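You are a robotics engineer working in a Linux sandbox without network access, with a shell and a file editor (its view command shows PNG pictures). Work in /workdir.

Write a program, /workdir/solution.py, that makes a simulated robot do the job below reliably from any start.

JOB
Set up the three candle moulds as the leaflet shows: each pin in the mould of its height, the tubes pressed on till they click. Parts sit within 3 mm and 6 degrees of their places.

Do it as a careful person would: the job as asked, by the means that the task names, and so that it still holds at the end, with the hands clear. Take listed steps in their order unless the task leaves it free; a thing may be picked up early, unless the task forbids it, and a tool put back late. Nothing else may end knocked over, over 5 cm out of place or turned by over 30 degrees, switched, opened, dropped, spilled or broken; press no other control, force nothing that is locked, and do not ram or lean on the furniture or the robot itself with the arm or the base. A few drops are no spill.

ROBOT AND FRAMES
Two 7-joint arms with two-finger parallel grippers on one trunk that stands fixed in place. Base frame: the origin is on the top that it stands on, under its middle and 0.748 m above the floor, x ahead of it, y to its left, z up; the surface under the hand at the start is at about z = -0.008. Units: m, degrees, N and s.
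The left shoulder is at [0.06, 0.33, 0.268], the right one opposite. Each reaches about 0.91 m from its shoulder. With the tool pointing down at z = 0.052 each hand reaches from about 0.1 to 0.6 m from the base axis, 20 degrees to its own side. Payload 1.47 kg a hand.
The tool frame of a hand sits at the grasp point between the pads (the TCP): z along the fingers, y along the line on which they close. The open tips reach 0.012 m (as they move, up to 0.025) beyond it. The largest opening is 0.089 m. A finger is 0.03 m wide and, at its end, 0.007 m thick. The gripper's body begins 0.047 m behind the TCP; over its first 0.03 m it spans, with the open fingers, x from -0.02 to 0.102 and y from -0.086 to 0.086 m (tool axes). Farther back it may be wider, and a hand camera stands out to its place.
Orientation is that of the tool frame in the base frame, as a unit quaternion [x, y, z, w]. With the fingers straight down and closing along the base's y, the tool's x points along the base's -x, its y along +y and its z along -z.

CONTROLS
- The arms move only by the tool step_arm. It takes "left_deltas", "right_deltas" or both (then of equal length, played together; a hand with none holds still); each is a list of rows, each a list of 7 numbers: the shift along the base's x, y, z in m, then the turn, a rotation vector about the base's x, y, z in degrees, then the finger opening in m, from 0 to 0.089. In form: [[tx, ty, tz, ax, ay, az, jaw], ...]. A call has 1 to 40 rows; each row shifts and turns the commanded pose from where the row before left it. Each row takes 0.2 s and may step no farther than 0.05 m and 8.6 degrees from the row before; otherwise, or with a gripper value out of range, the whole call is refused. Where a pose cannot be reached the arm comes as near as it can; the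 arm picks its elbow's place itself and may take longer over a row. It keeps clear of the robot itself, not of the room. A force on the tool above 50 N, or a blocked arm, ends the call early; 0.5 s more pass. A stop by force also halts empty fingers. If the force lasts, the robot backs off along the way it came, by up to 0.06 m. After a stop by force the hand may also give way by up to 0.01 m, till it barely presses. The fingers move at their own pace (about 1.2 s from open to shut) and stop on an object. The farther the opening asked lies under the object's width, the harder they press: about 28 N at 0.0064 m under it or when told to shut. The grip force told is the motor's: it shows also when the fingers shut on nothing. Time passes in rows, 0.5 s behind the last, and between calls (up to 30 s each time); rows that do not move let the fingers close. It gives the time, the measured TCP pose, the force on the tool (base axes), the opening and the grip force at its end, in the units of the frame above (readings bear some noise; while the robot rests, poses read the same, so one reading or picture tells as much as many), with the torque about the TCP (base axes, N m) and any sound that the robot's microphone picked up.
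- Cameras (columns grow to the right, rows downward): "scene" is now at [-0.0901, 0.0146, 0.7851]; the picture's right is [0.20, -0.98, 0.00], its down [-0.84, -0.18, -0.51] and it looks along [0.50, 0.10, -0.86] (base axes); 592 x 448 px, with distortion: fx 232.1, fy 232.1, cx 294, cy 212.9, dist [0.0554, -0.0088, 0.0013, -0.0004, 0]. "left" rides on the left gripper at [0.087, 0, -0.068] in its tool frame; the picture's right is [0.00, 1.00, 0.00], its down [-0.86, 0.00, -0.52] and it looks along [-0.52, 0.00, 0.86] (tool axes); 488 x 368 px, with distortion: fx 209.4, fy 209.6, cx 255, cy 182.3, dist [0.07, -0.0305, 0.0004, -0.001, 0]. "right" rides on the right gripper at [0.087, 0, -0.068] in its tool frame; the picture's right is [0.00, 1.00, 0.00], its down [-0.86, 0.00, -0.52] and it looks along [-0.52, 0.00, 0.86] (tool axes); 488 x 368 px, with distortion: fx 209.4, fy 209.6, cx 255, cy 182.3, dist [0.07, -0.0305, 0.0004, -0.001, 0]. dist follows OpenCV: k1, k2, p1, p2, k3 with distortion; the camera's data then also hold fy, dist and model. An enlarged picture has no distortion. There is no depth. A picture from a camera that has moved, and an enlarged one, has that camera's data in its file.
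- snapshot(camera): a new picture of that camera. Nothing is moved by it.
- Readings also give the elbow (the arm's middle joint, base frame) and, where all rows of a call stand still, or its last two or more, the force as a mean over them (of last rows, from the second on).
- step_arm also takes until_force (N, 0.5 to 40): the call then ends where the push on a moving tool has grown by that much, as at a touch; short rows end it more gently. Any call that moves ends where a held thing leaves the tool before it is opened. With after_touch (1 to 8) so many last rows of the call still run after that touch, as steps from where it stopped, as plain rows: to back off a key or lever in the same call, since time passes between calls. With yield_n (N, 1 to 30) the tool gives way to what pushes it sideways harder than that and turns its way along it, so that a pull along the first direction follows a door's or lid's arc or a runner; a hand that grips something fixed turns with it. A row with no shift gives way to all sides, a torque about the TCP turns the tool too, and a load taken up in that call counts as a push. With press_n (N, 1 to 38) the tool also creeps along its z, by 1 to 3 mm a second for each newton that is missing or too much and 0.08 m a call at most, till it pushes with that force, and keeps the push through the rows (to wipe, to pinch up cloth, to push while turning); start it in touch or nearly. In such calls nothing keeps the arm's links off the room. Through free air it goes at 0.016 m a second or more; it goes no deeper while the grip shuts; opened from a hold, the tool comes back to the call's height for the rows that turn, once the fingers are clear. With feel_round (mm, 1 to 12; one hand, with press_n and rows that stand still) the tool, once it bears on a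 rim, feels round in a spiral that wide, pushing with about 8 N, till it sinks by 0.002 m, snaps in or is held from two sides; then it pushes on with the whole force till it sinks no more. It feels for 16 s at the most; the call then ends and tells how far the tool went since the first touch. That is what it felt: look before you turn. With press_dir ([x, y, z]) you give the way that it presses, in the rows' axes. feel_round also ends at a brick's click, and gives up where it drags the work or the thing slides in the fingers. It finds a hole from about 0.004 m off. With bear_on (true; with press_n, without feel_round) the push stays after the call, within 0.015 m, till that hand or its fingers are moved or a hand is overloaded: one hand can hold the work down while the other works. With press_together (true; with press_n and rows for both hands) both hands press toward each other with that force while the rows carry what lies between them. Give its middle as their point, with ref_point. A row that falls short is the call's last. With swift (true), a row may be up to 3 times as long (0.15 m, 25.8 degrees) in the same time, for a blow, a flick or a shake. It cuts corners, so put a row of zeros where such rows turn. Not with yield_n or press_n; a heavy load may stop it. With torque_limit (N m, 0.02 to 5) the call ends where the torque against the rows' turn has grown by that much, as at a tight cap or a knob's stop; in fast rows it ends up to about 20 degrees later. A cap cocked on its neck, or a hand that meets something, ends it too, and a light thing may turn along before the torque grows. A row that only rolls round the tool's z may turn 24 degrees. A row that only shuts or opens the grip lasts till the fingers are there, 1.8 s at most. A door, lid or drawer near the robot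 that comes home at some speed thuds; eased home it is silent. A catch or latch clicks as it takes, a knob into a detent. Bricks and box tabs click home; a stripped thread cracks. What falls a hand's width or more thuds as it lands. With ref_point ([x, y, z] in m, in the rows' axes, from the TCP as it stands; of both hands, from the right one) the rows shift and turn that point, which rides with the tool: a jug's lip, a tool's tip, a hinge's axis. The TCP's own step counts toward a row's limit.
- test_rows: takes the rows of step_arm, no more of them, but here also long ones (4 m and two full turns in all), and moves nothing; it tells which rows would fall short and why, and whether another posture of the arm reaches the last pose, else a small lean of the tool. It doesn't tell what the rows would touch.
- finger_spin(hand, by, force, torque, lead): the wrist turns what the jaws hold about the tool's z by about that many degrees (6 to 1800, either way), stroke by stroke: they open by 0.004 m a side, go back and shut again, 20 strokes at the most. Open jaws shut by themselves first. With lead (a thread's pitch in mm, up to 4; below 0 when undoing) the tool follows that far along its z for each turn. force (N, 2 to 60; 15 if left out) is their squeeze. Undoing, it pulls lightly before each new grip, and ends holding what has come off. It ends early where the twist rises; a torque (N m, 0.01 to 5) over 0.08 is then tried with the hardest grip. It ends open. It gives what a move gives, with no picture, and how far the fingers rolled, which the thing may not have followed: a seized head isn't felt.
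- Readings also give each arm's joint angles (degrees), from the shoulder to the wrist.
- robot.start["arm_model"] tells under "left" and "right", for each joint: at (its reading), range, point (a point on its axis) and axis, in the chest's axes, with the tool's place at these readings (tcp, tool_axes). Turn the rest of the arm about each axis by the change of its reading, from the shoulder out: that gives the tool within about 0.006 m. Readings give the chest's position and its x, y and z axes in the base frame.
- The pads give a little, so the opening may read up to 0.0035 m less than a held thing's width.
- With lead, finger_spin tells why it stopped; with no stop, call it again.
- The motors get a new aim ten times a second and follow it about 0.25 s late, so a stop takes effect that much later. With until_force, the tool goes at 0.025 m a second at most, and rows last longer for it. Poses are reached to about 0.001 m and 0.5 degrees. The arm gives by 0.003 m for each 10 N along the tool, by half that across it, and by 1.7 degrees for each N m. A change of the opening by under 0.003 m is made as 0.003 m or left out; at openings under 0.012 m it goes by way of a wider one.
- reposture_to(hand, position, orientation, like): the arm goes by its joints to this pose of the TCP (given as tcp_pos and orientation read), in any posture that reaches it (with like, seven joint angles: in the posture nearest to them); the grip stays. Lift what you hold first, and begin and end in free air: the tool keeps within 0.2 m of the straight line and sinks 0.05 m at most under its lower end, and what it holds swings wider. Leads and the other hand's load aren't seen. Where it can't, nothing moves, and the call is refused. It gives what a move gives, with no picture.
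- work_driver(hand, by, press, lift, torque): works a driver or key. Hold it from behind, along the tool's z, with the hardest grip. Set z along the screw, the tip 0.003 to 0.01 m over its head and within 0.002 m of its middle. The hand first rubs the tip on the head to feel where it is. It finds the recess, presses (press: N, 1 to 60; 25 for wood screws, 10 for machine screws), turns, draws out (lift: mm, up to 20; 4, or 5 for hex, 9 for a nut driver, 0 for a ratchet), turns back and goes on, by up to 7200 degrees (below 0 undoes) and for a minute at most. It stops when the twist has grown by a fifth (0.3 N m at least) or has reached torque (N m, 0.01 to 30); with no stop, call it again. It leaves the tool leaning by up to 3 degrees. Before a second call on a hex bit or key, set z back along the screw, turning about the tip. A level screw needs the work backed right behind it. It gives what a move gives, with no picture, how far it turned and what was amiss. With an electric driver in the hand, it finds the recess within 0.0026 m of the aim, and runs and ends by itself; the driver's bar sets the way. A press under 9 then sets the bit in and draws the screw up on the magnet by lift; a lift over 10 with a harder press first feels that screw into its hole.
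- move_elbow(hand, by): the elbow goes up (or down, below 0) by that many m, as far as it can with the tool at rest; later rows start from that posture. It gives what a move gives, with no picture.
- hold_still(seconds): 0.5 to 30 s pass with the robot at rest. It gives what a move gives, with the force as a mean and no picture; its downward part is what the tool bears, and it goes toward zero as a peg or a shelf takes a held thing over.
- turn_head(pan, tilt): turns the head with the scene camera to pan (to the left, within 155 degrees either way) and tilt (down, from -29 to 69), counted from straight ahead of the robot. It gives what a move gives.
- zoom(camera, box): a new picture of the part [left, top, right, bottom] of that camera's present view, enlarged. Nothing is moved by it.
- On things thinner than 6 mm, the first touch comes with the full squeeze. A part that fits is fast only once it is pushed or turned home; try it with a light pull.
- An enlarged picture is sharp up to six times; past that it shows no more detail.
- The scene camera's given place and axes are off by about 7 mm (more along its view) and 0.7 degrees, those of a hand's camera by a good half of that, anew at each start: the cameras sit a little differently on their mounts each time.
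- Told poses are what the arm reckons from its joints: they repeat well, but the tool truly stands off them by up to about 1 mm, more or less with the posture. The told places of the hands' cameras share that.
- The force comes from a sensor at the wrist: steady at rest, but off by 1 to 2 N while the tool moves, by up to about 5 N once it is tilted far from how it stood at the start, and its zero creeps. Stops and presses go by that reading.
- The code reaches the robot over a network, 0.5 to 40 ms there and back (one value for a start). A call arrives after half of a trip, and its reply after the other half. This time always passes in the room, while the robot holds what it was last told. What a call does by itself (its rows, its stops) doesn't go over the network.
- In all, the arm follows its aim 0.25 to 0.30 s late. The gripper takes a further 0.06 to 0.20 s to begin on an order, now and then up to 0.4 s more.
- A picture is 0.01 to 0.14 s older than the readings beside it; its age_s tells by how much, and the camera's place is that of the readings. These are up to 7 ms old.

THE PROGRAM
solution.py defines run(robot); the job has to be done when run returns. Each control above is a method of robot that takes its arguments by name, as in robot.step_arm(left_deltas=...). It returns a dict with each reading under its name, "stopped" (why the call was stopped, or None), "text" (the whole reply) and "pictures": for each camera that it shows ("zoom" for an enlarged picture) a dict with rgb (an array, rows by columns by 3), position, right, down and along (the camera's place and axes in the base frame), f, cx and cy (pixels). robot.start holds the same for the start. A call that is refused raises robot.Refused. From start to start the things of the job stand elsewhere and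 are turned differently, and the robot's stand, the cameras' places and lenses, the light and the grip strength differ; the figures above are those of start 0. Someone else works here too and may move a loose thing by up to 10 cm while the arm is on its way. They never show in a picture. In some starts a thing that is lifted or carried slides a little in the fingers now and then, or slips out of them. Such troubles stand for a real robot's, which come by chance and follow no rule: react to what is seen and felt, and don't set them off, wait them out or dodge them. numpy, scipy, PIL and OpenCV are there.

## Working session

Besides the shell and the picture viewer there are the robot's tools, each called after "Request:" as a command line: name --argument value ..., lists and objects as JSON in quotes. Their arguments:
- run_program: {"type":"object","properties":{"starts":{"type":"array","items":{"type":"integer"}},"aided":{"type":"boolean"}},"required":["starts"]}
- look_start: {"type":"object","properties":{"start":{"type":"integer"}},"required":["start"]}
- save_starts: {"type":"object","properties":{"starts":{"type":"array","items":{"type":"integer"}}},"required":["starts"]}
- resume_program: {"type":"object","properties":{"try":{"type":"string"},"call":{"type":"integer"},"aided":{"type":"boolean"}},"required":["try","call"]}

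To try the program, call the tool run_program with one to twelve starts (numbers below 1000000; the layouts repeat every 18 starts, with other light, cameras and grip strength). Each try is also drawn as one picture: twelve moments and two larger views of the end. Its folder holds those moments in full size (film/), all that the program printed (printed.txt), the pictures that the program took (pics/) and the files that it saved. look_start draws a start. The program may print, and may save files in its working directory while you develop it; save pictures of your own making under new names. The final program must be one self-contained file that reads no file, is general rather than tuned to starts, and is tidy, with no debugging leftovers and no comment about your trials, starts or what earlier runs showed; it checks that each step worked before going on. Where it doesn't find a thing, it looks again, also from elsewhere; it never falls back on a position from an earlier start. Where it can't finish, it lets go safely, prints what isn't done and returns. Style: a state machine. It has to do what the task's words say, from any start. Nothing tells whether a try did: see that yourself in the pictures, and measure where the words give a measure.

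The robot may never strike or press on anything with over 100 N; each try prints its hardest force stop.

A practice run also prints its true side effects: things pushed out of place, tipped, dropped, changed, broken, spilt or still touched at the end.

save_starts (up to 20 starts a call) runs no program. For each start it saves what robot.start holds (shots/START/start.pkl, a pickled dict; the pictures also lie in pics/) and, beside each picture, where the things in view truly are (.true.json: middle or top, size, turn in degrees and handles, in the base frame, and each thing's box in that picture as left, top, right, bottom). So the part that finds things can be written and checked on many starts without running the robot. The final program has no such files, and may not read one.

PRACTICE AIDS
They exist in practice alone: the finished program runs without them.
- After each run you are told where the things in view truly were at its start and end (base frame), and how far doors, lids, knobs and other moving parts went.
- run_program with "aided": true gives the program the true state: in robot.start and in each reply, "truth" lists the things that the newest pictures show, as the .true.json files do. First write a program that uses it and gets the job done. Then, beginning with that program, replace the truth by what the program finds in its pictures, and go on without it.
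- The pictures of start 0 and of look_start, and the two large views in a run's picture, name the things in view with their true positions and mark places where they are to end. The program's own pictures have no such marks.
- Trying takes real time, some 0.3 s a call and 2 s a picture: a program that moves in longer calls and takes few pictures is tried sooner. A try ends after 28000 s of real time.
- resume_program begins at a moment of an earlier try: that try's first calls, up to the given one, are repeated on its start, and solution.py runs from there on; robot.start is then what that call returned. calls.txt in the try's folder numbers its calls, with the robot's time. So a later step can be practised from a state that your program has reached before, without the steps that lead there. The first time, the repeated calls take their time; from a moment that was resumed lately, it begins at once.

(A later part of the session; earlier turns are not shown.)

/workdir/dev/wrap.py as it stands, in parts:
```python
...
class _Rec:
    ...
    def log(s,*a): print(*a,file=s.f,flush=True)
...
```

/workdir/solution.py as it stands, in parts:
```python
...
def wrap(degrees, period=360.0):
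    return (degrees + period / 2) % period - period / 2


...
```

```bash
        undone = [f"{SIZES[size]} {kind}" for kind, size in KEYS if (kind, size) not in self.bench.mounted]
        print(f"Not done: {', '.join(undone)}." if undone else "All three moulds are set up.")

    # Moving about

    def other(self, hand):
        return self.right if hand is self.left else self.left

    def nearer(self, point):
        return min(self.hands, key=lambda hand: abs(length(flat(point - hand.arm.shoulder)) - 0.38))

    def park(self, hand):
        if not hand.parked:
            spot = flat(hand.arm.shoulder) + [0.21, 0.21 * hand.outward, 0.3]
            self.cross(hand, Pose(spot, pointing_down(90 * hand.outward)))
            hand.parked = True

    def travel(self, hand, goal, *later):
        """Takes the hand to the goal, with the other one out of its way."""
        self.park(self.other(hand))
        self.cross(hand, goal, *later)

    def cross(self, hand, goal, *later):
        """Goes up, across at the lowest clear height, and down, in a posture that also reaches the later poses."""
        hand.parked = False
        arm, start = hand.arm, hand.pose
        if difference(start, goal.shifted(UP * (start.tcp - goal.tcp))) < 15:
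            hand.move(start.no_lower(goal.tcp[2]), goal.no_lower(start.tcp[2]), goal)
            return
        for posture in arm.postures(goal, *later):
            for height in np.arange(min(start.tcp[2], goal.tcp[2]), 0.42, 0.025):
                first, last = hand.pose.no_lower(height), goal.no_lower(height)
                ends = arm.settle(first, hand.joints, np.zeros(7)), arm.solve(last, posture)
                if ends[0] is None or ends[1] is None:
                    break
                if not self.bench.is_clear(hand.boxes(), (arm.forward(joints)[0] for joints in np.linspace(*ends, 28))):
                    continue
                if difference(first, hand.pose) > 2:
                    hand.move(first)
                if hand.swing_to(last, ends[1]):
                    if difference(last, goal) > 1:
                        hand.move(goal)
                    return
        raise OutOfReach(f"the {hand.side} hand has no clear way to {goal.tcp.round(2)}")

    def easiest(self, hand, poses, jaw, rise=0.0):
        """The least awkward of the poses that the hand reaches, also from that much higher."""
        obstacles = self.bench.obstacles()
        for pose in sorted(poses, key=lambda pose: self.bench.awkwardness(hand, pose, jaw, obstacles)):
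            if hand.arm.reaches(pose, pose.shifted(UP * rise)):
                return pose
        raise OutOfReach(f"the {hand.side} hand does not reach {poses[0].tcp.round(2)}")

    # Looking about

    def overviews(self, hand, centre):
        """Views of a region from high up on three sides, each taken when it is asked for."""
        for side in (-100, 0, 100):
            try:
                self.travel(hand, hand.viewpoint(flat(centre), hand.arm.azimuth(centre) - side * hand.outward))
            except OutOfReach:
                continue
            yield hand.look(flat(centre), 2.3 * REGION)

    def close_views(self, hand, thing, height):
        """Two views of a thing from different sides, with the tool that far over it."""
        views, yaw = [], heading(hand.pose.axes[:, 0])
        for turns in (range(0, 360, 30), (70, -70, 110, -110)):
            poses = [Pose(thing.top + UP * height, pointing_down(yaw + by)) for by in turns]
            self.travel(hand, self.easiest(hand, poses, hand.width))
            views.append(hand.look(thing.middle, 0.07 + 0.7 * thing.height))
            yaw = heading(hand.pose.axes[:, 0])
        return views

    def locate_plate(self, hand):
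        bench = self.bench
        known = [bench.plate.foot] if bench.plate else []
        level = bench.table + PLATE_THICKNESS * MM * bench.plate.scale if known else bench.table
        for centre in [*known, *grid([0.3], [0.1, -0.2, 0.4], [level])]:
            for view in self.overviews(hand, centre):
                plate = find_plate([view], centre, bench.plate.scale if known else None)
                if plate:
                    bench.move_plate(plate.moved(UP * (level - plate.foot[2])))
                    return view
        raise Trouble("the plate is not to be seen")

    def calibrate(self, hand):
        """Measures the plate, and how the hand's camera sits on its mount, by views from all round and a touch."""
        bench = self.bench
        views = [self.locate_plate(hand)]
        plate = bench.plate
        bench.back = plate.foot[0] + 0.13
        azimuth = hand.arm.azimuth(plate.foot)

        def view_from(yaw, aside, height):
            spot = plate.foot + attitude(azimuth) @ [0, aside, height]
            self.travel(hand, Pose(spot, pointing_down(azimuth + yaw)))
            return hand.look(plate.foot, 0.1 + 0.7 * height)

        hand.set_jaw(0.0)
        views += [view_from(*place) for place in ((-130, 0.05, 0.2), (0, 0, 0.16), (130, -0.05, 0.2))]
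        plate = fit(plate, views, freedom((20, 20, 5), (FIXED, FIXED, 5), 0.05), 15 * MM, mount_error=hand.mount_error)
        between_rings = plate.to_world(plate.shape.seats[:2].mean(0)) + UP * finger_reach(0)
        poses = [Pose(between_rings, pointing_down(heading(plate.axes[:, 0]) + by)) for by in (90, -90)]
        touch = self.easiest(hand, poses, 0.0, 0.04)
        self.travel(hand, touch.backed(0.04), touch.backed(-0.01))
        if not hand.feel(touch.backed(-0.025)):
            raise Trouble("the plate is not to be felt")
        plate = plate.moved(UP * (hand.pose.tcp[2] - between_rings[2]))
        hand.move(hand.pose.backed(0.04))
        hand.set_jaw(FULL_OPENING)
        views += [view_from(yaw, 0, 0.07) for yaw in (110, 0, -110)]
        hand.move(hand.pose.backed(0.12))
        plate = fit(plate, views, freedom((20, 20, FIXED), (FIXED, FIXED, 5), 0.05), 8 * MM, mount_error=hand.mount_error)
        if plate.score < 2 * SEEN:
            hand.mount_error[:] = 0
            raise Trouble("the views of the plate disagree")
        bench.move_plate(plate)

    def search_region(self, hand, centre, kinds):
        """Checks the loose parts round the centre, and looks there for the missing ones of these kinds."""
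        bench = self.bench
        hand.set_jaw(FULL_OPENING)
        views = list(self.overviews(hand, centre))
        if len(views) < 2:
            return
        keys = [key for key in KEYS if key[0] in kinds and key not in bench.parts]
        for part in bench.loose():
            if length(flat(part.middle - centre)) < REGION and not bench.follow(part, views, 0.03):
                self.forget(part.key)
                keys.append(part.key)
        bench.identify(centre, views, keys)

    def forget(self, key):
        self.last_seen[key] = self.bench.parts.pop(key).middle
        self.bench.mounted.discard(key)

    def tray(self, hand):
        """The middle of the region beside the plate on the hand's side."""
        return np.array([0.33, self.bench.plate.foot[1] + 0.3 * hand.outward, 0])

    # States

    def survey(self):
        for hand in self.hands:
            hand.move(hand.pose.no_lower(0.33).shifted([-0.02, 0, 0]))
        for hand, kinds in ((self.right, ("tube", "cap")), (self.left, ("plug", "pin"))):
            self.calibrate(hand)
            self.search_region(hand, self.tray(hand), kinds)
        self.bench.back = max([self.bench.back] + [part.middle[0] + 0.02 for part in self.bench.loose()])
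        self.surveyed = True
        return State.CHOOSE

    def choose(self):
        """Takes the leaflet's steps in their order, and within a step the part that lies most free."""
        bench = self.bench
        if not self.surveyed:
            return State.SURVEY if self.setbacks[None] < 3 else State.WITHDRAW
        undone = [key for key in KEYS if key not in bench.mounted]
        given_up = {size for kind, size in undone if self.setbacks[kind, size] >= SETBACKS_ALLOWED}
        undone = [key for key in undone if key[1] not in given_up]
        if not undone:
            return State.FINAL_CHECK
        step = [key for key in undone if key[0] == undone[0][0]]
        missing = [key for key in step if key not in bench.parts]
        if missing:
            self.key = missing[0]
            return State.FIND
        self.key = min(step, key=lambda key: self.best_grasp(bench.parts[key])[0] + self.setbacks[key] + 0.2 * key[1])
        return State.PICK

    def find(self):
        """Looks round the part's last place, then over the whole table."""
        plate = self.bench.plate
        centres = [self.last_seen[self.key]] if self.key in self.last_seen else []
        centres += [plate.foot, *map(self.tray, self.hands), *grid([0.12, 0.5], plate.foot[1] + np.array([-0.2, 0.15]), [0])]
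        for centre in centres:
            self.search_region(self.nearer(centre), centre, [self.key[0]])
            if self.key in self.bench.parts:
                return State.CHOOSE
        self.setbacks[self.key] += 2
        raise Trouble(f"the {self.bench.place(*self.key)} is not to be seen")

    def best_grasp(self, part):
        """The cost, the hand and the grasp of the easiest way to take a part."""
        bench, obstacles = self.bench, self.bench.obstacles()
        seat = bench.place(*part.key).top
        options = []
        for hand in self.hands:
            mounting = hand if righted(part).axis[2] > 0.75 else self.other(hand)
            distance = length(flat(part.middle - hand.arm.shoulder))
            extra = distance + 5 * (length(flat(seat - mounting.arm.shoulder)) > 0.69)
            for grasp in grasps(part, bench.table) if distance < 0.72 else []:
                tried = sum(3 * np.exp(-difference(grasp.pose, pose.turned(by)) / 25)
                            for pose in self.failed_grasps for by in (0, 180))
                options.append((bench.awkwardness(hand, grasp.pose, grasp.opening, obstacles) + extra + tried, hand, grasp))
        for cost, hand, grasp in sorted(options, key=lambda option: option[0]):
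            if hand.arm.reaches(grasp.pose, grasp.pose.backed(0.11)):
                return cost, hand, grasp
        return np.inf, None, None

    def approach(self):
        """Brings a hand over the part till two looks agree on where it lies. Gives the grasp, or None if it is gone."""
        bench = self.bench
        for height in (0.11, 0.045, 0.045, 0.045, 0.045):
            part = bench.parts[self.key]
            _, hand, grasp = self.best_grasp(part)
            if hand is None:
                raise OutOfReach(f"no hand reaches the {part}")
            self.hand = hand
            self.travel(hand, grasp.pose.backed(height), grasp.pose)
            hand.set_jaw(max(grasp.opening, 0.06))
            views = [hand.look((bench.holder(part) or part).middle, 0.06 + 1.3 * height)]
            if not bench.follow(part, views, 0.03):
                return None
            for other in bench.loose():
                if other.key != self.key and views[0].shows((bench.holder(other) or other).hull).mean() > 0.7:
                    bench.follow(other, views, 0.03)
            again = min(grasps(bench.parts[self.key], bench.table),
                        key=lambda other: difference(other.pose, grasp.pose) + abs(other.opening - grasp.opening))
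            if height < 0.1 and difference(again.pose, grasp.pose) < 5:
                return again
        raise Trouble(f"the {part} does not lie still")

    def pick(self):
        grasp = self.approach()
        if grasp is None:
            self.forget(self.key)
            raise Trouble(f"the {self.bench.place(*self.key)} is not where it was")
        hand, part = self.hand, righted(self.bench.parts[self.key])
        hand.set_jaw(grasp.opening)
        if hand.feel(grasp.pose.no_lower(hand.pose.tcp[2]), grasp.pose):
            hand.move(hand.pose.backed(max(finger_reach(grasp.width) - finger_reach(grasp.opening), 0) + 0.3 * MM))
        if hand.pose.tcp[2] > grasp.pose.tcp[2] + 6 * MM or not hand.take(part, grasp.width):
            self.failed_grasps.append(grasp.pose)
            hand.set_jaw(grasp.opening)
            hand.move(grasp.pose.backed(0.06))
            raise Trouble(f"the fingers did not get round the {part}")
        self.forget(self.key)
        hand.move(hand.pose.backed(0.03), pace=0.01)
        return State.MOUNT if hand.load.axis[2] > 0.75 else State.HAND_OVER

    def meeting(self, giver, taker):
        """The giver's pose and the taker's grasp for passing the part on, as low as there is room."""
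        bench = self.bench
        axes = pointing_down(90 * giver.outward, -angle(UP, -giver.held.axis) / 2)
        for height, y, side in grid(steps(0.12, 0.3, 0.03), [bench.plate.foot[1] - 0.16, 0], [1, -1]):
            pose = Pose(np.array([0.33, y, bench.table + height]), axes)
            part = pose.to_world(giver.held)
            across = unit(np.cross(-part.axis, [side, 0, 0]))
            grasp = end_grasp(part, np.c_[np.cross(across, -part.axis), across, -part.axis])
            ways = (giver, [pose, pose.backed(0.09)]), (taker, [grasp.pose, grasp.pose.backed(0.11)])
            if all(bench.is_clear(hand.boxes(), poses) and hand.arm.reaches(*poses) for hand, poses in ways):
                return pose, grasp
        raise OutOfReach("the hands cannot meet")

    def hand_over(self):
        """Passes a part that is held by its side or its foot to the other hand, which takes it by its top."""
        giver, taker = self.hand, self.other(self.hand)
        sight_load(giver, giver.look(giver.load.middle, 0.11))
        taker.set_jaw(2 * giver.held.radius + 20 * MM)
        pose, grasp = self.meeting(giver, taker)
        self.travel(giver, pose, pose.backed(0.09))
        self.cross(taker, grasp.pose.backed(0.11), grasp.pose)
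        try:
            for distance in (0.07, 0.035):
                taker.move(grasp.pose.backed(distance))
                giver.rest()
                sight_load(giver, taker.look(giver.load.middle, 0.11))
                grasp = end_grasp(giver.load, swing(grasp.pose.axes[:, 2], -giver.load.axis) @ grasp.pose.axes)
            if taker.feel(grasp.pose.backed(0.03), grasp.pose) or not taker.take(giver.load, grasp.width):
                taker.set_jaw(grasp.opening)
                raise Trouble(f"the {taker.side} hand did not get hold of the {giver.held}")
        except Trouble:
            taker.move(grasp.pose.backed(0.11))
            raise
        self.hand = taker
        giver.release()
        giver.move(pose.backed(0.09))
        taker.rest()
        return State.MOUNT

    def sight_base(self, hand, base):
        """Looks at the held part and at what it goes on. Gives the latter, or None."""
        view = hand.look((hand.load.middle + base.top) / 2, 0.09 + 0.5 * length(hand.load.top - base.top))
        sight_load(hand, view)
        seen = self.bench.sight(base, [view], hiding=[hand.load])
        if seen:
            self.bench.update(base, seen)
        return seen

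    def insert(self, hand, base, place):
        """Lowers the held part on the base till it sits at the height of the place, and lets go.

        Tells whether the base was there.
        """
        bench, kind = self.bench, place.kind
        pin = bench.parts["pin", place.size] if kind in ("tube", "cap") else None
        rise = (pin or base).top[2] - place.foot[2] + 0.03
        entry = (pin if kind == "cap" else base).top[2] - place.foot[2] + 7 * MM
        if kind == "cap":
            tip = pin.moved(UP * 0.4 * pin.height)
            pin = standing_pins(pin.foot, pin.scale, self.close_views(hand, tip, 0.05), [base])[pin.size]
        poses = [placing(hand.held, place, pointing_down(yaw)) for yaw in range(0, 360, 15)]
        goal = self.easiest(hand, poses, hand.width + 16 * MM, rise)
        self.travel(hand, goal.shifted(UP * rise), goal)
        for hop in np.array([0, 0, 0, 2, -2, 4, -4]) * MM:
            base = self.sight_base(hand, base)
            if base is None:
                hand.move(hand.pose.no_lower(goal.tcp[2] + rise))
                return False
            place = place.moved(flat(base.top - place.foot))
            goal = placing(hand.held, place, goal.axes).shifted(hop * flat(goal.axes[:, 0]))
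            hover = goal.shifted(UP * entry)
            if hand.pose.tcp[2] > hover.tcp[2] + 0.015:
                if hand.feel(hover.no_lower(hand.pose.tcp[2]), hover, pace=0.005):
                    raise Trouble(f"something is in the way of the {place}")
                continue
            way = [hover, goal.shifted(-5 * MM * UP)]
            if kind == "cap":
                over_pin = goal.shifted(flat(pin.top - base.top) * 0.7)
                way[:1] = over_pin.shifted(UP * entry), over_pin.shifted(UP * 13 * MM), goal.shifted(UP * 10 * MM)
            unloaded = hand.force
            hand.feel(*way, pace=0.0025)
            seated = hand.push(6.0, unloaded, hand.pose.tcp[2] - way[-1].tcp[2]).to_world(hand.held)
            if seated.foot[2] - place.foot[2] < (3 * MM if kind in ("plug", "cap") else 6 * MM):
                bench.parts[place.key] = seated
                hand.release()
                hand.move(hand.pose.backed(0.045), pace=0.015)
                return True
            hand.move(hand.pose.no_lower(hover.tcp[2]), pace=0.01)
        raise Trouble(f"the {place} does not go home")

    def mount(self):
        bench, hand = self.bench, self.hand
        hand.clicks = 0
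        if not self.insert(hand, bench.base(*self.key), bench.place(*self.key)):
            self.locate_plate(hand)
            base = bench.base(*self.key)
            if not self.insert(hand, base, bench.place(*self.key)):
                self.doubt(base)
                raise Trouble(f"the {base} is not in its place")
        return State.PRESS if self.key[0] == "tube" else State.VERIFY

    def doubt(self, part):
        """Gives up the belief that a part, and what comes after it, is in its place."""
        for kind in KINDS[KINDS.index(part.kind):] if part.kind in KINDS else ():
            if (kind, part.size) in self.bench.mounted:
                self.forget((kind, part.size))

    def press(self):
        """Presses on the tube's rim with the fingertips till it clicks."""
        hand, tube = self.hand, self.bench.parts[self.key]
        jaw = 2 * tube.radius - 9 * MM
        rim = Pose(tube.top, pointing_down(heading(hand.pose.axes[:, 0]))).backed(finger_reach(jaw))
        for _ in range(2):
            if not hand.clicks:
                hand.set_jaw(jaw)
                unloaded = hand.force
                hand.feel(rim.no_lower(hand.pose.tcp[2]), rim.backed(-8 * MM))
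                hand.push(41.0, unloaded, 8 * MM)
                hand.move(rim.backed(0.02))
        if not hand.clicks:
            raise Trouble(f"the {tube} has not clicked")
        return State.VERIFY

    def verify(self):
        """Looks at the part from two sides to see that it sits as the leaflet shows."""
        bench, hand = self.bench, self.hand
        part, place = bench.parts[self.key], bench.place(*self.key)
        hand.set_jaw(0.07)
        views = self.close_views(hand, part, 0.05)
        if part.kind == "pin":
            seen = max(standing_pins(flat(part.foot) + UP * place.foot[2], part.scale, views, bench.things(part)),
                       key=lambda pin: pin.score)
        else:
            seen = bench.sight(part, views)
        if seen is None or seen.score < SEEN or seen.size != part.size:
            self.forget(self.key)
            raise Trouble(f"the {part} is not in its place")
        bench.update(part, seen)
        spin = wrap(heading(seen.axes[:, 0]) - heading(place.axes[:, 0]), 180) if part.kind == "cap" else 0
        if abs(seen.foot[2] - place.foot[2]) > 3 * MM or angle(seen.axis, UP) > 5 or abs(spin) > 4:
            bench.mounted.discard(self.key)
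            raise Trouble(f"the {part} does not sit right")
        bench.mounted.add(self.key)
        return State.CHOOSE

    def let_go(self):
        """Sets down what a hand still holds."""
        for hand in self.hands:
            if hand.held:
                self.set_down(hand)
        return State.CHOOSE

    def set_down(self, hand):
        bench, part = self.bench, hand.held
        stands = [holder for holder in bench.free_holders() if holder.kind == "stand"]
        try:
            if part.kind == "pin" and not part.lies and stands:
                if self.insert(hand, stands[0], Thing("pin", part.size, stands[0].foot, np.eye(3), part.scale)):
                    return
            spot = self.last_seen[part.key]
            poses = [Pose(flat(spot - pointing_down(yaw) @ part.middle) + UP * (bench.table + part.hull[:, 2].max()),
                          pointing_down(yaw)) for yaw in range(0, 360, 30)]
            pose = self.easiest(hand, poses, hand.width + 16 * MM, 0.05)
            self.travel(hand, pose.backed(0.05), pose)
        finally:
            while hand.held and not hand.feel(hand.pose.shifted(-0.1 * UP)):
                pass
            if hand.held:
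                bench.parts[part.key] = hand.load
                hand.release()
                hand.move(hand.pose.backed(0.05))

    def final_check(self):
        """Looks once more at the top part of each mould."""
        for size in set(range(3)) - self.checked:
            self.checked.add(size)
            built = [(kind, size) for kind in KINDS if (kind, size) in self.bench.mounted]
            if built and built[-1] != self.key:
                self.key = built[-1]
                return State.VERIFY
        return State.WITHDRAW

    def withdraw(self):
        for hand in self.hands:
            self.park(hand)
        return State.DONE


def run(robot):
    Job(robot).run()
E
cat > dev/wrap.py <<'E'


# ======================= development wrapper (never part of the final program)
import pickle as _pk, traceback as _tb, time as _time
np.set_printoptions(precision=1, suppress=True, linewidth=200)
_NAME={'plug':'%s mould plug','tube':'%s mould tube','cap':'%s centring cap','pin':'%s wick pin'}
def _name(k,i): return _NAME[k]%(('short','medium','long') if k=='pin' else SIZES)[i] if k in _NAME else 'mould plate' if k=='plate' else ''
_FAULTS=globals().get('FAULTS')
class _Rec:
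    def __init__(s,robot):
        s.r=robot;s.start=robot.start;s.Refused=robot.Refused;s.f=open('log.txt','w');s.calls=[];s.T={};s.t=0;s.n=0;s.job=None;s.state='';s.note(robot.start)
    def log(s,*a): print(*a,file=s.f,flush=True)
    def note(s,r):
        t=r.get('truth')
        if t: s.T.update({x['name']:dict(x,n=s.n) for x in (t['things'] if isinstance(t,dict) else t)})
    def pack(s,r):
        r=dict(r);r['pictures']={c:dict(p,rgb=cv2.imencode('.png',p['rgb'])[1]) for c,p in r.get('pictures',{}).items()};return r
    def err(s,t):
        if t is None: return 'None'
        x=s.T.get(_name(*t.key));o=f'{t} {t.middle/MM} tilt {angle(t.axis,UP):.1f} sc {t.score:.2f}'
        if x and x['n']>=s.n-1:
            o+=f" err {(t.middle-x['centre'])/MM} ttilt {x['tilt']}"
            if t.kind=='cap': o+=f" spinerr {wrap(heading(t.axes[:,0])-x['yaw'],180):.1f}"
        return o
    def __getattr__(s,m):
        def call(**k):
            s.n+=1
            if _FAULTS: _FAULTS(s,m,k)
            try: r=getattr(s.r,m)(**k)
            except s.Refused as e:
                s.calls.append((m,k,str(e)));s.log(f'  #{s.n} REFUSED',m,np.round(k.get('position',0),3).tolist(),np.round(k.get('like',0)),e);raise
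            s.calls.append((m,k,s.pack(r) if m=='zoom' else {a:b for a,b in r.items() if a!='pictures'}));s.note(r);s.t=r.get('time_s',s.t)
            h=k.get('hand') or k.get('camera') or ('left' if 'left_deltas' in k else 'right' if 'right_deltas' in k else s.job.hand.side)
            known=('tcp_pos','orientation','wrist_force','moment','grip_width','gripper_force','joint angles','elbow','chest','head pan','pictures','text','truth','time_s','stopped','joints allow','mean force','stops so')
            x={a:b for a,b in r.items() if not any(q in a for q in known)} or ''
            if m=='zoom': s.log(f'  #{s.n} zoom',h[0],x)
            else: s.log(f"  #{s.n} {s.t}",h[0],m[:4]+'?'*('until_force' in k),np.array(r[h+'_tcp_pos'])/MM,'yaw %.0f'%heading(Rotation.from_quat(r[h+'_orientation']).as_matrix()[:,0]),np.round(r[h+'_joint angles']).astype(int) if m[0]=='r' else '','F',r[h+'_wrist_force'],'w %.1f/%.0f'%(r[h+'_grip_width']/MM,r[h+'_gripper_force']),(r['stopped'] or '')[11:75],x)
            return r
        return call
def run(robot):
    R=_Rec(robot)
    def hook(owner,name,after=None,before=None):
        f=owner[name] if isinstance(owner,dict) else getattr(owner,name)
        f=getattr(f,'orig',f)
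        def g(*a,**k):
            if before: before(*a,**k)
            r=f(*a,**k)
            if after: after(r,*a,**k)
            return r
        g.orig=f
        if isinstance(owner,dict): owner[name]=g
        else: setattr(owner,name,g)
    def enter(j,n): R.state=n;n!='CHOOSE' and R.log('==',n,j.key,'t',R.t,'cpu %.0f'%_time.process_time())
    for st in State:
        if st is not State.DONE: hook(Job,st.name.lower(),before=lambda j,n=st.name:enter(j,n))
    hook(Bench,'sight',lambda r,b,t,*a,**k:R.log('    sight',R.err(r) if r else f'{t} NOT SEEN','moved',(r.middle-t.middle)/MM if r else ''))
    hook(globals(),'sight_load',lambda r,h,v:R.log('    load',R.err(h.load),'in tool',h.held.foot/MM,np.degrees(h.held.axis[:2])))
    hook(globals(),'standing_pins',lambda r,*a:R.log('    pins',[round(p.score,2) for p in r],R.err(max(r,key=lambda p:p.score))))
    hook(Bench,'identify',lambda r,b,c,v,keys:[R.log('    found',k,R.err(b.parts.get(k))) for k in keys])
    hook(Bench,'move_plate',lambda r,b,p:R.log('    plate',R.err(p),'yaw %.1f scale %.3f table %.1f'%(heading(p.axes[:,0]),p.scale,b.table/MM),[(x['size'][0]/.28,x['foot_top_z'],x['yaw']) for n,x in R.T.items() if n=='mould plate']))
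    hook(Job,'calibrate',lambda r,j,h:R.log('    mount error',h.mount_error[:3]/MM,np.degrees(h.mount_error[3:])))
    hook(Job,'best_grasp',lambda r,j,p:R.state=='PICK' and r[1] and R.log('    grasp cost %.2f spare %.0f'%(r[0],(r[2].opening-r[2].width)/MM)))
    hook(Hand,'push',lambda r,h,*a:h.held and R.log('    seated %.1f high'%((r.to_world(h.held).foot[2]-R.job.bench.place(*h.held.key).foot[2])/MM)))
    globals()['print']=lambda *a,**k:(__import__('builtins').print(*a,**k) if k else (__import__('builtins').print(f'[{R.n}]',*a),R.log('PRINT',*a)))
    try:
        R.job=Job(R);R.job.run()
        if R.T:
            R.note(robot.snapshot(camera='scene'));p=R.T['mould plate'];s=p['size'][0]/.28;A=attitude(p['yaw']);out=[]
            for k,i in KEYS:
                x=R.T.get(_name(k,i))
                if x: out.append(f"{k}{i}{((np.array(x['centre'])-p['centre'])@A/MM-[(i-1)*92*s,0,0])[:2].round().astype(int)}z{(x['foot_top_z'][0]-p['foot_top_z'][0])/MM-s*(10+dict(plug=0,pin=7,tube=7,cap=TUBE_LENGTH[i]-1)[k]):.0f}t{x['tilt']}"+(f"y{wrap(x['yaw']-p['yaw'],180):.0f}" if k=='cap' else ''))
            R.log('END',*out)
    except Exception:
        R.log(_tb.format_exc());print('CRASH',_tb.format_exc()[-600:])
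    finally:
        _pk.dump(dict(start=R.pack(robot.start),calls=R.calls),open('rec.pkl','wb'))
E
cat > build.sh <<'E'
#!/bin/sh
# ./build.sh        -> final program ; ./build.sh dev [faults file] -> with logging wrapper
cd /workdir; if [ "$1" = dev ]; then cat src/*.py $2 dev/wrap.py > solution.py; else cat src/*.py > solution.py; fi; python3 -c "import ast;ast.parse(open('solution.py').read())"
E
chmod +x build.sh
python3 - <<'E'
p='/workdir/src/d_arm.py';s=open(p).read()
s=s.replace('''    def check_hold(self):
        if self.held and (self.squeeze < 3''','''    def rest(self):
        """Lets the hand settle, and checks that it still holds its part."""
        self.read(self.robot.hold_still(seconds=0.5))
        self.check_hold()

    def check_hold(self):
        if self.held and (self.squeeze < 3''')
open(p,'w').write(s)
E
./build.sh dev; python3 -m pyflakes solution.py 2>&1 | head; cat > /tmp/t.py <<'E'
import pickle,time
exec(open('/workdir/solution.py').read())
s=pickle.load(open('/workdir/shots/0/start.pkl','rb'))
class R: start=s
j=Job(R);b=j.bench;b.move_plate(Thing('plate',0,[.34,.156,.002],attitude(171),.975));b.back=.47
for g in j.hands:
  for kind,ax in(('tube',[-1,0,0]),('pin',[-1,0,0]),('cap',[0,0.001,1]),('plug',[-.91,0,.41])):
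    for py in(.04,.2):
        b.plate.foot[1]=py
        g.held=Thing(kind,2,[.005,0,.015],swing(UP,ax),1);t=time.time()
        try:
            p,gr=j.meeting(g,j.other(g));o=j.other(g)
            print(g.side,kind,p.tcp/MM,np.degrees(g.arm.solve(p,next(g.arm.postures(p,p.backed(.09))))).round(),gr.pose.tcp/MM,gr.pose.axes[0,0].round(),np.degrees(o.arm.solve(gr.pose,next(o.arm.postures(gr.pose,gr.pose.backed(.11))))).round(),round(time.time()-t,1))
        except Trouble as e: print(g.side,kind,py,e)
        g.held=None
for h in j.hands:
  for r in(.148,.2,.225,.235):
    print(h.side,r,[ (y,[i for i,P in enumerate(POSTURES) if all(h.arm.solve(Pose(flat(h.arm.shoulder)+[r,0,z],pointing_down(y)),P) is not None for z in(.03,.2))]) for y in range(-180,180,45)])
E
python3 /tmp/t.py
```

```text
python3.13: No module named pyflakes
left tube [ 330.  -120.   112.2] [ 51.  10.   6. 133.  97.  23.  56.] [ 330.  -185.9  156.9] 1.0 [ 26. -31. -25. 164.  44.  50. -27.] 0.1
left tube [330.   40.  112.2] [ 42.  -9.  -6. 156.  85.  34.  50.] [330.  -25.9 156.9] 1.0 [ 56. -17. -17. 155.  73.  31. -25.] 0.1
left pin [ 330.  -120.   112.2] [ 51.  10.   6. 133.  97.  23.  56.] [ 330.  -198.2  169.2] 1.0 [ 21. -32. -24. 163.  42.  54. -26.] 0.1
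left pin [330.   40.  112.2] [ 42.  -9.  -6. 156.  85.  34.  50.] [330.  -38.2 169.2] 1.0 [ 92. -38. -59. 162.  23.  14.  10.] 0.1
left cap [ 330.  -120.   142.2] [ 20.  22.  19. 142. 125.  74.  10.] [ 330.  -160.6  137.2] 1.0 [-25.  16.   8. 154.  73.  91. -80.] 0.0
left cap [330.   40.  142.2] [  0.  14.   9. 156.  99.  86.  10.] [330.   -0.6 137.2] 1.0 [  6.  17.  12. 153. 106.  84. -81.] 0.1
left plug [ 330.  -120.   112.2] [ 49.  11.   2. 136. 116.  36.  35.] [ 330.  -159.   118.7] 1.0 [  7. -12.  -8. 162.  71.  61. -56.] 0.1
left plug [330.   40.  112.2] [ 30.  -5.  -3. 157.  96.  49.  34.] [330.    1.  118.7] 1.0 [ 36.  -3.  -1. 153. 102.  45. -55.] 0.1
right tube [ 330.  -120.   112.2] [ 33. -17. -15. 163.  70.  41.  50.] [330.  -54.1 156.9] 1.0 [ 54.  -5.  -5. 145.  84.  27. -24.] 0.1
right tube [330.   40.  112.2] [ 47.   0.   0. 146.  94.  29.  52.] [330.  105.9 156.9] 1.0 [ 70. -38. -51. 166.  30.  25.  -5.] 0.1
right pin [ 330.  -120.   112.2] [ 33. -17. -15. 163.  70.  41.  50.] [330.  -41.8 169.2] 1.0 [ 56.  -9.  -9. 147.  79.  28. -21.] 0.1
right pin [330.   40.  112.2] [ 47.   0.   0. 146.  94.  29.  52.] [330.  118.2 169.2] 1.0 [ 61. -38. -44. 165.  33.  31.  -6.] 0.1
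right cap [ 330.  -120.   142.2] [-16.  14.   8. 156.  81.  90.  10.] [330.  -79.4 137.2] 1.0 [ 15.  21.  17. 147. 120.  78. -81.] 0.0
right cap [330.   40.  142.2] [ 12.  17.  13. 151. 114.  81.  10.] [330.   80.6 137.2] 1.0 [ -9.  15.   9. 156.  90.  88. -81.] 0.1
right plug [ 330.  -120.   112.2] [ 16. -10.  -6. 162.  80.  56.  34.] [330.  -81.  118.7] 1.0 [ 45.   6.   2. 143. 112.  38. -54.] 0.1
right plug [330.   40.  112.2] [ 40.   2.   1. 148. 108.  42.  34.] [330.   79.  118.7] 1.0 [ 25.  -9.  -6. 160.  88.  52. -54.] 0.1
left 0.148 [(-180, [1, 2]), (-135, [1, 2]), (-90, [1, 2]), (-45, [2]), (0, [1, 2]), (45, [1]), (90, [1, 2]), (135, [1, 2])]
left 0.2 [(-180, [1, 2]), (-135, [1, 2]), (-90, [1, 2]), (-45, [2]), (0, [1, 2]), (45, [1]), (90, [1, 2]), (135, [1, 2])]
left 0.225 [(-180, [1, 2]), (-135, [0, 1, 2]), (-90, [0, 1, 2]), (-45, [0, 2]), (0, [0, 1, 2]), (45, [0, 1]), (90, [0, 1, 2]), (135, [0, 1, 2])]
left 0.235 [(-180, [1, 2]), (-135, [0, 1, 2]), (-90, [0, 1, 2]), (-45, [0, 2]), (0, [0, 1, 2]), (45, [0, 1]), (90, [0, 1, 2]), (135, [0, 1, 2])]
right 0.148 [(-180, [1, 2]), (-135, [1, 2]), (-90, [1, 2]), (-45, [1]), (0, [1, 2]), (45, [2]), (90, [1, 2]), (135, [1, 2])]
right 0.2 [(-180, [1, 2]), (-135, [1, 2]), (-90, [1, 2]), (-45, [1]), (0, [1, 2]), (45, [2]), (90, [1, 2]), (135, [1, 2])]
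right 0.225 [(-180, [1, 2]), (-135, [0, 1, 2]), (-90, [0, 1, 2]), (-45, [0, 1]), (0, [0, 1, 2]), (45, [0, 2]), (90, [0, 1, 2]), (135, [0, 1, 2])]
right 0.235 [(-180, [1, 2]), (-135, [0, 1, 2]), (-90, [0, 1, 2]), (-45, [0, 1]), (0, [0, 1, 2]), (45, [0, 2]), (90, [0, 1, 2]), (135, [0, 1, 2])]
```

```bash
cd /workdir && sed -i 's/grid(steps(0.12, 0.3, 0.03), \[bench/grid(steps(0.15, 0.3, 0.03), [bench/' src/f_job.py && ./build.sh dev
```

```text
(no output)
```

Request:
run_program --starts '[54]' --aided true

```text
start 54: the program ran to its end; ended at 835 s after 573 calls; force stops 1, the hardest at 50 N; side effects: none; picture: runs/015_start54/film.png
truly, at the start (base frame, m): mould plate middle [0.34, 0.156, -0.001], turned 171.0 degrees; small mould plug middle [0.39, 0.412, 0.006], turned -95.0 degrees; small centring cap middle [0.331, -0.256, 0.003], turned -86.0 degrees; medium mould plug middle [0.383, 0.337, 0.006], turned -95.0 degrees; medium wick pin middle [0.294, 0.489, 0.035], turned -95.0 degrees; medium centring cap middle [0.326, -0.18, 0.003], turned -86.0 degrees; large mould plug middle [0.396, 0.488, 0.006], turned -95.0 degrees; long wick pin middle [0.286, 0.42, 0.042], turned -95.0 degrees; large centring cap middle [0.322, -0.103, 0.003], turned -86.0 degrees; small mould tube middle [0.451, -0.326, 0.008], turned -123.0 degrees; medium mould tube middle [0.422, -0.097, 0.027], turned -86.0 degrees; large mould tube middle [0.404, -0.222, 0.018], turned -45.0 degrees; leaflet middle [0.613, 0.183, 0.124], turned -92.0 degrees; tube tray middle [0.377, -0.177, -0.003], turned -86.0 degrees; yellow t-shirt middle [0.629, -0.258, 0.025], its own corners (two of the hem, then the upper outer ends) [[0.534, -0.295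, -0.005], [0.626, -0.294, -0.007], [0.701, -0.327, -0.005], [0.59, -0.165, -0.007]], the middle of its top edge [0.721, -0.213, 0.002], 23% lying open; plug tray middle [0.346, 0.416, 0.001], turned -95.0 degrees
truly, at the end (base frame, m): mould plate middle [0.34, 0.155, -0.001], turned 171.0 degrees; small mould plug middle [0.429, 0.141, 0.013], turned 175.0 degrees; short wick pin middle [0.429, 0.143, 0.042], turned -64.0 degrees; small centring cap middle [0.331, -0.256, 0.003], turned -86.0 degrees; medium mould plug middle [0.34, 0.156, 0.014], turned -89.0 degrees; medium wick pin middle [0.344, 0.152, 0.049], turned -119.0 degrees; medium centring cap middle [0.326, -0.18, 0.003], turned -86.0 degrees; large mould plug middle [0.252, 0.17, 0.012], turned -95.0 degrees; long wick pin middle [0.249, 0.168, 0.055], turned -100.0 degrees; large centring cap middle [0.322, -0.103, 0.003], turned -86.0 degrees; small mould tube middle [0.449, -0.332, 0.008], turned -59.0 degrees; medium mould tube middle [0.422, -0.097, 0.027], turned -86.0 degrees; large mould tube middle [0.411, -0.217, 0.035], turned -58.0 degrees; plug tray middle [0.346, 0.417, 0.001], turned -95.0 degrees; iron middle [0.079, 0.88, 0.206], turned -87.0 degrees; creased cotton square middle [0.432, 0.897, 0.132], its own corners [[0.246, 1.036, 0.133], [0.255, 0.771, 0.132], [0.6, 0.771, 0.135], [0.591, 1.037, 0.132]], 100% lying open
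[176] Setback in MOUNT: the left hand has no clear way to [0.3 0.2 0.1].
[274] Setback in HAND_OVER: the hands cannot meet.
[302] Setback in MOUNT: the medium plug is not in its place.
[325] Setback in PICK: the medium plug slipped out of the left hand.
[341] Setback in PICK: the fingers did not get round the medium plug.
[348] Setback in PICK: the fingers did not get round the medium plug.
[363] Setback in PICK: the fingers did not get round the medium plug.
[370] Setback in PICK: the fingers did not get round the medium plug.
[377] Setback in PICK: the fingers did not get round the medium plug.
[415] Setback in MOUNT: the large plug is not in its place.
[435] Setback in PICK: the fingers did not get round the large plug.
[444] Setback in PICK: the fingers did not get round the large plug.
[453] Setback in PICK: the fingers did not get round the large plug.
[462] Setback in PICK: the fingers did not get round the large plug.
[471] Setback in PICK: the fingers did not get round the large plug.
[480] Setback in PICK: the fingers did not get round the large plug.
[492] Setback in HAND_OVER: the hands cannot meet.
[518] Setback in HAND_OVER: the hands cannot meet.
[532] Setback in HAND_OVER: the hands cannot meet.
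[546] Setback in HAND_OVER: the hands cannot meet.
[560] Setback in HAND_OVER: the hands cannot meet.
[572] Not done: medium plug, large plug, medium pin, large pin, small tube, medium tube, large tube, small cap, medium cap, large cap.
```

```bash
cd /workdir && sed -n 1,135p runs/015_start54/log.txt | cut -c1-170 | grep -v "zoom"
```

```text
== SURVEY None t 0 cpu 0
  #1 1.2 l step [437.3  72.9 329.7] yaw 180  F [-0.2, -0.2, -0.4] w 88.7/0  
  #2 1.9 r step [ 375.3 -242.2  330.3] yaw 180  F [0.0, 0.0, 0.1] w 88.7/0  
  #3 6.5 l repo [269.9 540.5 299.8] yaw 90 [-45 -36   0 137   0  79  44] F [0.0, 0.0, 0.1] w 88.7/0  
  #4 11.7 r repo [374.7  37.5 322. ] yaw -39 [ 46   2  -2 100  12  80  81] F [0.0, 0.2, 0.0] w 88.7/0  
    plate small plate [342.6 157.5   0. ] tilt 0.0 sc 0.81 err [2.6 1.5 1. ] ttilt 0 yaw 171.0 scale 0.986 table -9.9 [(0.975, [-0.008, 0.007], 171.0)]
  #6 14.1 r step [374.7  37.4 322. ] yaw -39  F [0.1, 0.3, 0.0] w 0.0/21  
  #7 15.9 r repo [299.2 182.7 199.6] yaw -70 [ 62  20   4  96  -2  64 136] F [-0.1, 0.2, -0.2] w 0.0/21  
  #9 19.4 r repo [342.5 157.5 159.7] yaw 60 [ 58  22   2 100  -1  58   0] F [0.0, 0.2, -0.1] w 0.0/20  
  #11 22.9 r repo [385.3 132.7 200.1] yaw -170 [  51   20    5   96   -2   64 -134] F [0.0, 0.0, -0.1] w 0.0/20  
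  #13 29.6 r repo [385.1 148.1  72. ] yaw -99 [ 56  31  -1 101   1  48 154] F [0.0, 0.2, -0.2] w 0.0/21  
  #14 33.0 r step? [385.2 148.4  25.2] yaw -99  F [0.1, -0.2, 0.4] w 0.0/20 row 15 (right hand): the force on the tool changed by as much as 
  #15 34.0 r step [384.1 148.5  65. ] yaw -99  F [0.1, 0.1, -0.4] w 0.0/21  
  #16 36.0 r step [384.4 148.8  65.2] yaw -99  F [0.2, 0.0, -0.3] w 88.7/0  
  #17 41.9 r repo [340.  155.5  70.3] yaw 170 [  57   28    3  106   -2   46 -109] F [0.0, 0.1, -0.2] w 88.7/0  
  #19 44.9 r repo [340.1 155.2  71.1] yaw 60 [ 59  28   1 106  -1  46   1] F [-0.1, 0.0, -0.3] w 88.7/0  
  #21 48.0 r repo [339.9 155.4  70.6] yaw -50 [ 60  28   0 106   0  46 110] F [0.1, 0.1, -0.2] w 88.7/0  
  #23 49.6 r step [340.  154.9 190.7] yaw -50  F [0.0, 0.0, -0.5] w 88.7/0  
    plate small plate [340.  155.4   0.9] tilt 0.0 sc 0.81 err [ 0.  -0.6  1.9] ttilt 0 yaw 171.2 scale 0.971 table -8.8 [(0.975, [-0.008, 0.007], 171.0)]
    mount error [2.4 1.8 5.8] [ 0.3  0.  -0.1]
  #24 51.5 r repo [ 369.8 -233.8  322. ] yaw -65 [ 14 -28  -4 128  10  83  74] F [0.3, 0.4, 0.4] w 88.7/0  
  #26 53.9 r repo [411.3 -90.  322.5] yaw 34 [ 31   0   3 100   0  92   0] F [-0.7, 0.3, -0.4] w 88.7/0  
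  #28 56.2 r repo [262.1 -74.2 321.9] yaw 134 [ 54 -28   5 128 -10  83 -75] F [-0.1, -0.2, -0.6] w 88.7/0  
    found ('tube', 0) small tube [ 451.3 -326.5    5.7] tilt 90.5 sc 0.58 err [ 0.3 -0.5 -2.3] ttilt 90
    found ('tube', 1) medium tube [422.3 -97.1  25.7] tilt 0.3 sc 0.58 err [ 0.3 -0.1 -1.3] ttilt 0
    found ('tube', 2) large tube [ 403.8 -222.1   16.4] tilt 90.0 sc 0.62 err [-0.2 -0.1 -1.6] ttilt 90
    found ('cap', 0) small cap [ 331.4 -256.4    1. ] tilt 3.0 sc 0.59 err [ 0.4 -0.4 -2. ] ttilt 0 spinerr -0.9
    found ('cap', 1) medium cap [ 326.3 -180.     1.5] tilt 2.0 sc 0.69 err [ 0.3 -0.  -1.5] ttilt 0 spinerr -0.5
    found ('cap', 2) large cap [ 321.6 -103.8    1.5] tilt 1.7 sc 0.66 err [-0.4 -0.8 -1.5] ttilt 0 spinerr 0.3
  #30 75.0 r repo [ 269.5 -540.6  300. ] yaw -90 [-45 -36   0 137   0  79  45] F [-0.1, 0.1, -0.2] w 88.7/0  
  #31 76.9 l repo [378.5 245.7 322.7] yaw 68 [ 11 -27  -3 127  10  83  74] F [-0.2, -0.2, -0.4] w 88.7/0  
    plate small plate [342.1 152.1   0.9] tilt 0.0 sc 0.86 err [ 2.1 -3.9  1.9] ttilt 0 yaw 171.0 scale 0.971 table -8.8 [(0.975, [-0.008, 0.007], 171.0)]
  #33 79.3 l step [378.4 246.3 322.9] yaw 68  F [-0.1, 0.0, -0.3] w 0.0/22  
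  #34 84.3 l repo [368.6 194.8 200.9] yaw -162 [  26  -24   -2  145   -1   59 -138] F [0.0, 0.1, 0.0] w 0.0/23  
  #36 87.9 l repo [341.9 152.2 160.8] yaw -32 [ 32 -22   0 150   0  52   0] F [-0.1, 0.1, -0.2] w 0.0/22  
  #38 91.5 l repo [315.2 109.4 201. ] yaw 98 [ 40 -24   1 145   0  59 138] F [-0.1, 0.3, 0.0] w 0.0/23  
  #40 93.1 l repo [384.8 149.3  68.1] yaw 81 [ 29  -1   0 148   0  33 110] F [-0.2, 0.1, 0.0] w 0.0/23  
  #41 96.3 l step? [384.6 149.   25.7] yaw 81  F [0.0, 0.1, 0.6] w 0.0/23 row 14 (left hand): the force on the tool changed by as much as  
  #42 97.3 l step [383.7 149.3  65.6] yaw 81  F [-0.1, 0.2, -0.3] w 0.0/23  
  #43 99.3 l step [383.8 149.2  65.5] yaw 81  F [-0.2, 0.2, -0.1] w 88.7/0  
  #44 100.3 l repo [339.9 155.9  71.9] yaw 78 [ 30  -9   2 157   1  32 109] F [0.0, 0.2, -0.2] w 88.7/0  
  #46 103.3 l repo [340.  155.5  71.4] yaw -32 [ 34  -9  -2 157   0  33   0] F [-0.2, 0.2, -0.1] w 88.7/0  
  #48 106.4 l repo [339.9 155.5  71.4] yaw -142 [  34   -9   -2  157   -1   32 -110] F [-0.1, 0.1, -0.1] w 88.7/0  
  #50 108.0 l step [339.1 156.3 191.6] yaw -142  F [-0.5, 0.1, -0.2] w 88.7/0  
    plate small plate [339.8 155.7   1.4] tilt 0.0 sc 0.81 err [-0.2 -0.3  2.4] ttilt 0 yaw 171.0 scale 0.973 table -8.3 [(0.975, [-0.008, 0.007], 171.0)]
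    mount error [ -0.8   1.9 -10.4] [-0.3 -0.3 -0.3]
  #51 112.6 l repo [274.3 538.2 322.8] yaw 125 [-45 -33  -6 131   9  85  74] F [-0.3, 0.0, -0.1] w 88.7/0  
  #53 115.0 l repo [420.1 495.5 323.1] yaw 25 [-25  -6   0 106   0  92   0] F [-0.7, 0.0, -0.2] w 88.7/0  
  #55 117.3 l repo [353.3 359.9 323. ] yaw -75 [ -3 -34   4 132  -9  85 -73] F [-0.3, 0.2, -0.1] w 88.7/0  
    pins [np.float64(0.6), np.float64(0.03), np.float64(0.0)] small pin [282.1 355.3  24.7] tilt 3.1 sc 0.60 err [-0.9  1.3 -3.3] ttilt 2
    pins [np.float64(0.17), np.float64(-0.12), np.float64(0.81)] large pin [285.  422.1  40.5] tilt 3.0 sc 0.81 err [-1.   2.1 -1.5] ttilt 3
    pins [np.float64(0.51), np.float64(0.34), np.float64(0.0)] small pin [292.4 490.7  27.2] tilt 0.3 sc 0.51 err [  9.4 136.7  -0.8] ttilt 2
    found ('plug', 0) small plug [388.9 413.9   3.7] tilt 1.6 sc 0.49 err [-1.1  1.9 -2.3] ttilt 0
    found ('plug', 1) medium plug [382.3 338.2   3.3] tilt 3.5 sc 0.48 err [-0.7  1.2 -2.7] ttilt 0
    found ('plug', 2) large plug [394.9 490.    4.5] tilt 2.1 sc 0.50 err [-1.1  2.  -1.5] ttilt 0
    found ('pin', 0) small pin [282.1 355.3  24.7] tilt 3.1 sc 0.60 err [-0.9  1.3 -3.3] ttilt 2
    found ('pin', 1) medium pin [292.3 490.6  34.5] tilt 0.6 sc 0.34 err [-1.7  1.6 -0.5] ttilt 0
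    found ('pin', 2) large pin [285.  422.1  40.5] tilt 3.0 sc 0.81 err [-1.   2.1 -1.5] ttilt 3
== PICK ('plug', 0) t 117.3 cpu 27
    grasp cost 1.33 spare 16
  #57 126.1 l repo [389.1 414.1 138.5] yaw -90 [ -14  -18    0  151    0   47 -104] F [-0.1, 0.1, 0.0] w 88.7/0  
  #58 127.5 l step [389.2 414.1 138.6] yaw -90  F [-0.1, 0.0, 0.0] w 60.0/0  
    sight small plug [389.8 413.4   4.2] tilt 0.4 sc 0.54 err [-0.2  1.4 -1.8] ttilt 0 moved [ 0.9 -0.5  0.4]
    sight small stand [287.1 422.2   1.4] tilt 0.0 sc 0.61 moved [ 0.1 -0.4 -0.3]
    sight small stand [280.8 353.9   0.3] tilt 0.0 sc 0.61 moved [-0.2 -0.3 -0.1]
    sight large plug [396.2 489.2   5. ] tilt 1.2 sc 0.55 err [ 0.2  1.2 -1. ] ttilt 0 moved [ 1.3 -0.7  0.5]
    sight medium plug [383.6 337.7   3.8] tilt 2.8 sc 0.78 err [ 0.6  0.7 -2.2] ttilt 0 moved [ 1.3 -0.4  0.5]
    grasp cost 1.33 spare 16
  #60 129.4 l step [389.8 413.6  74.2] yaw -90  F [0.0, 0.1, 0.1] w 60.0/0  
    sight small plug [390.1 413.3   5.1] tilt 0.4 sc 0.71 err [ 0.1  1.3 -0.9] ttilt 0 moved [ 0.3 -0.1  1. ]
    sight large plug [396.4 488.9   5.6] tilt 0.3 sc 0.59 err [ 0.4  0.9 -0.4] ttilt 0 moved [ 0.2 -0.3  0.5]
  #62 130.7 l step [389.7 413.3  73.9] yaw -90  F [0.0, 0.1, 0.1] w 44.7/0  
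  #63 133.7 l step? [389.7 413.5  29.9] yaw -90  F [-0.2, 0.1, 0.0] w 44.7/0  
  #64 135.6 l step [389.7 413.5  30.1] yaw -90  F [-0.1, 0.0, 0.2] w 25.5/16  
  #65 137.0 l step [390.  413.5  59.9] yaw -90  F [-0.1, 0.1, -0.3] w 26.0/18  
== MOUNT ('plug', 0) t 137.0 cpu 28
  #66 137.9 l step [389.4 413.5  85.2] yaw -90  F [0.1, 0.4, -0.1] w 26.0/18  
  #67 139.6 l repo [428.8 141.8  85.1] yaw -180 [  26    3    1  139    0   38 -153] F [0.2, 0.2, -0.5] w 26.0/18  
  #68 140.5 l step [428.2 142.   72.3] yaw -180  F [-0.3, 0.0, -0.3] w 26.0/18  
    load small plug [428.4 142.2  46.6] tilt 0.6 sc 0.58 err [ 1.4  0.2 -1.4] ttilt 0 in tool [ 0.1  0.3 36.1] [-0.8 -0.1]
    sight small ring [428.5 142.    4.4] tilt 0.0 sc 0.79 moved [0.2 0.2 0. ]
  #70 142.4 l step? [427.4 141.5  50.6] yaw -180  F [-0.1, 0.1, 0.0] w 26.0/18  
    load small plug [428.1 141.7  24.2] tilt 0.5 sc 0.62 err [ 2.1  0.7 -1.8] ttilt 1 in tool [-0.1  0.3 36.8] [-1.3 -0.1]
    sight small ring [428.4 141.6   4.6] tilt 0.0 sc 0.76 moved [-0.1 -0.4  0.2]
  #72 144.6 l step? [428.3 141.4  39.3] yaw -180  F [1.5, -0.7, -2.0] w 26.0/18 row 8 (left hand): the force on the tool changed by as much as w 
  #73 145.6 l step [428.4 141.4  39.3] yaw -180  F [-1.6, 0.9, 4.6] w 26.0/18  
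  #74 146.5 l step [428.8 141.   37.9] yaw -180  F [-1.9, 1.0, 6.2] w 26.0/18  
  #75 147.3 l step [428.8 141.   37.9] yaw -180  F [2.2, 0.3, -0.3] w 26.0/17  
    seated -0.8 high
  #76 148.5 l step [428.6 141.1  38.7] yaw -180  F [-0.2, 0.1, 0.0] w 42.0/0  
  #77 149.8 l step [427.2 140.8  83.5] yaw -180  F [-0.1, 0.1, 0.0] w 42.0/0  
== VERIFY ('plug', 0) t 149.8 cpu 28
  #78 151.0 l step [427.2 140.8  83.5] yaw -180  F [-0.2, 0.0, -0.1] w 70.0/0  
  #79 152.2 l step [429.8 141.1  71.6] yaw -180  F [-0.2, 0.1, 0.0] w 70.0/0  
  #81 154.5 l repo [429.6 141.4  71.5] yaw -110 [ 28   5  -1 140   0  35 -83] F [-0.1, 0.2, 0.0] w 70.0/0  
    sight small plug [428.1 141.1  14.4] tilt 0.7 sc 0.72 err [0.1 0.1 1.4] ttilt 1 moved [-1.6 -0.1  2.8]
== PICK ('plug', 1) t 154.5 cpu 29
    grasp cost 1.25 spare 16
  #83 157.1 l repo [383.2 337.9 138.3] yaw -135 [  -1  -21    0  154    0   47 -136] F [-0.1, -0.1, 0.3] w 70.0/0  
  #84 158.3 l step [383.5 338.1 138.3] yaw -135  F [-0.1, 0.1, -0.1] w 60.5/0  
    sight medium plug [383.4 337.3   4.9] tilt 0.6 sc 0.60 err [ 0.4  0.3 -1.1] ttilt 0 moved [-0.2 -0.4  1.1]
    sight small stand [281.4 354.3   0.4] tilt 0.0 sc 0.62 moved [0.7 0.4 0.1]
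    grasp cost 1.24 spare 16
  #86 160.2 l step [382.7 336.9  74.5] yaw -135  F [-0.3, 0.1, 0.0] w 60.5/0  
    sight medium plug [383.6 337.2   5.9] tilt 0.2 sc 0.72 err [ 0.6  0.2 -0.1] ttilt 0 moved [ 0.2 -0.1  1. ]
  #88 161.2 l step [383.5 337.   74.2] yaw -135  F [-0.4, 0.1, 0.1] w 50.5/0  
  #89 164.2 l step? [383.7 337.   30.4] yaw -135  F [-0.1, 0.0, -0.1] w 50.0/0  
```

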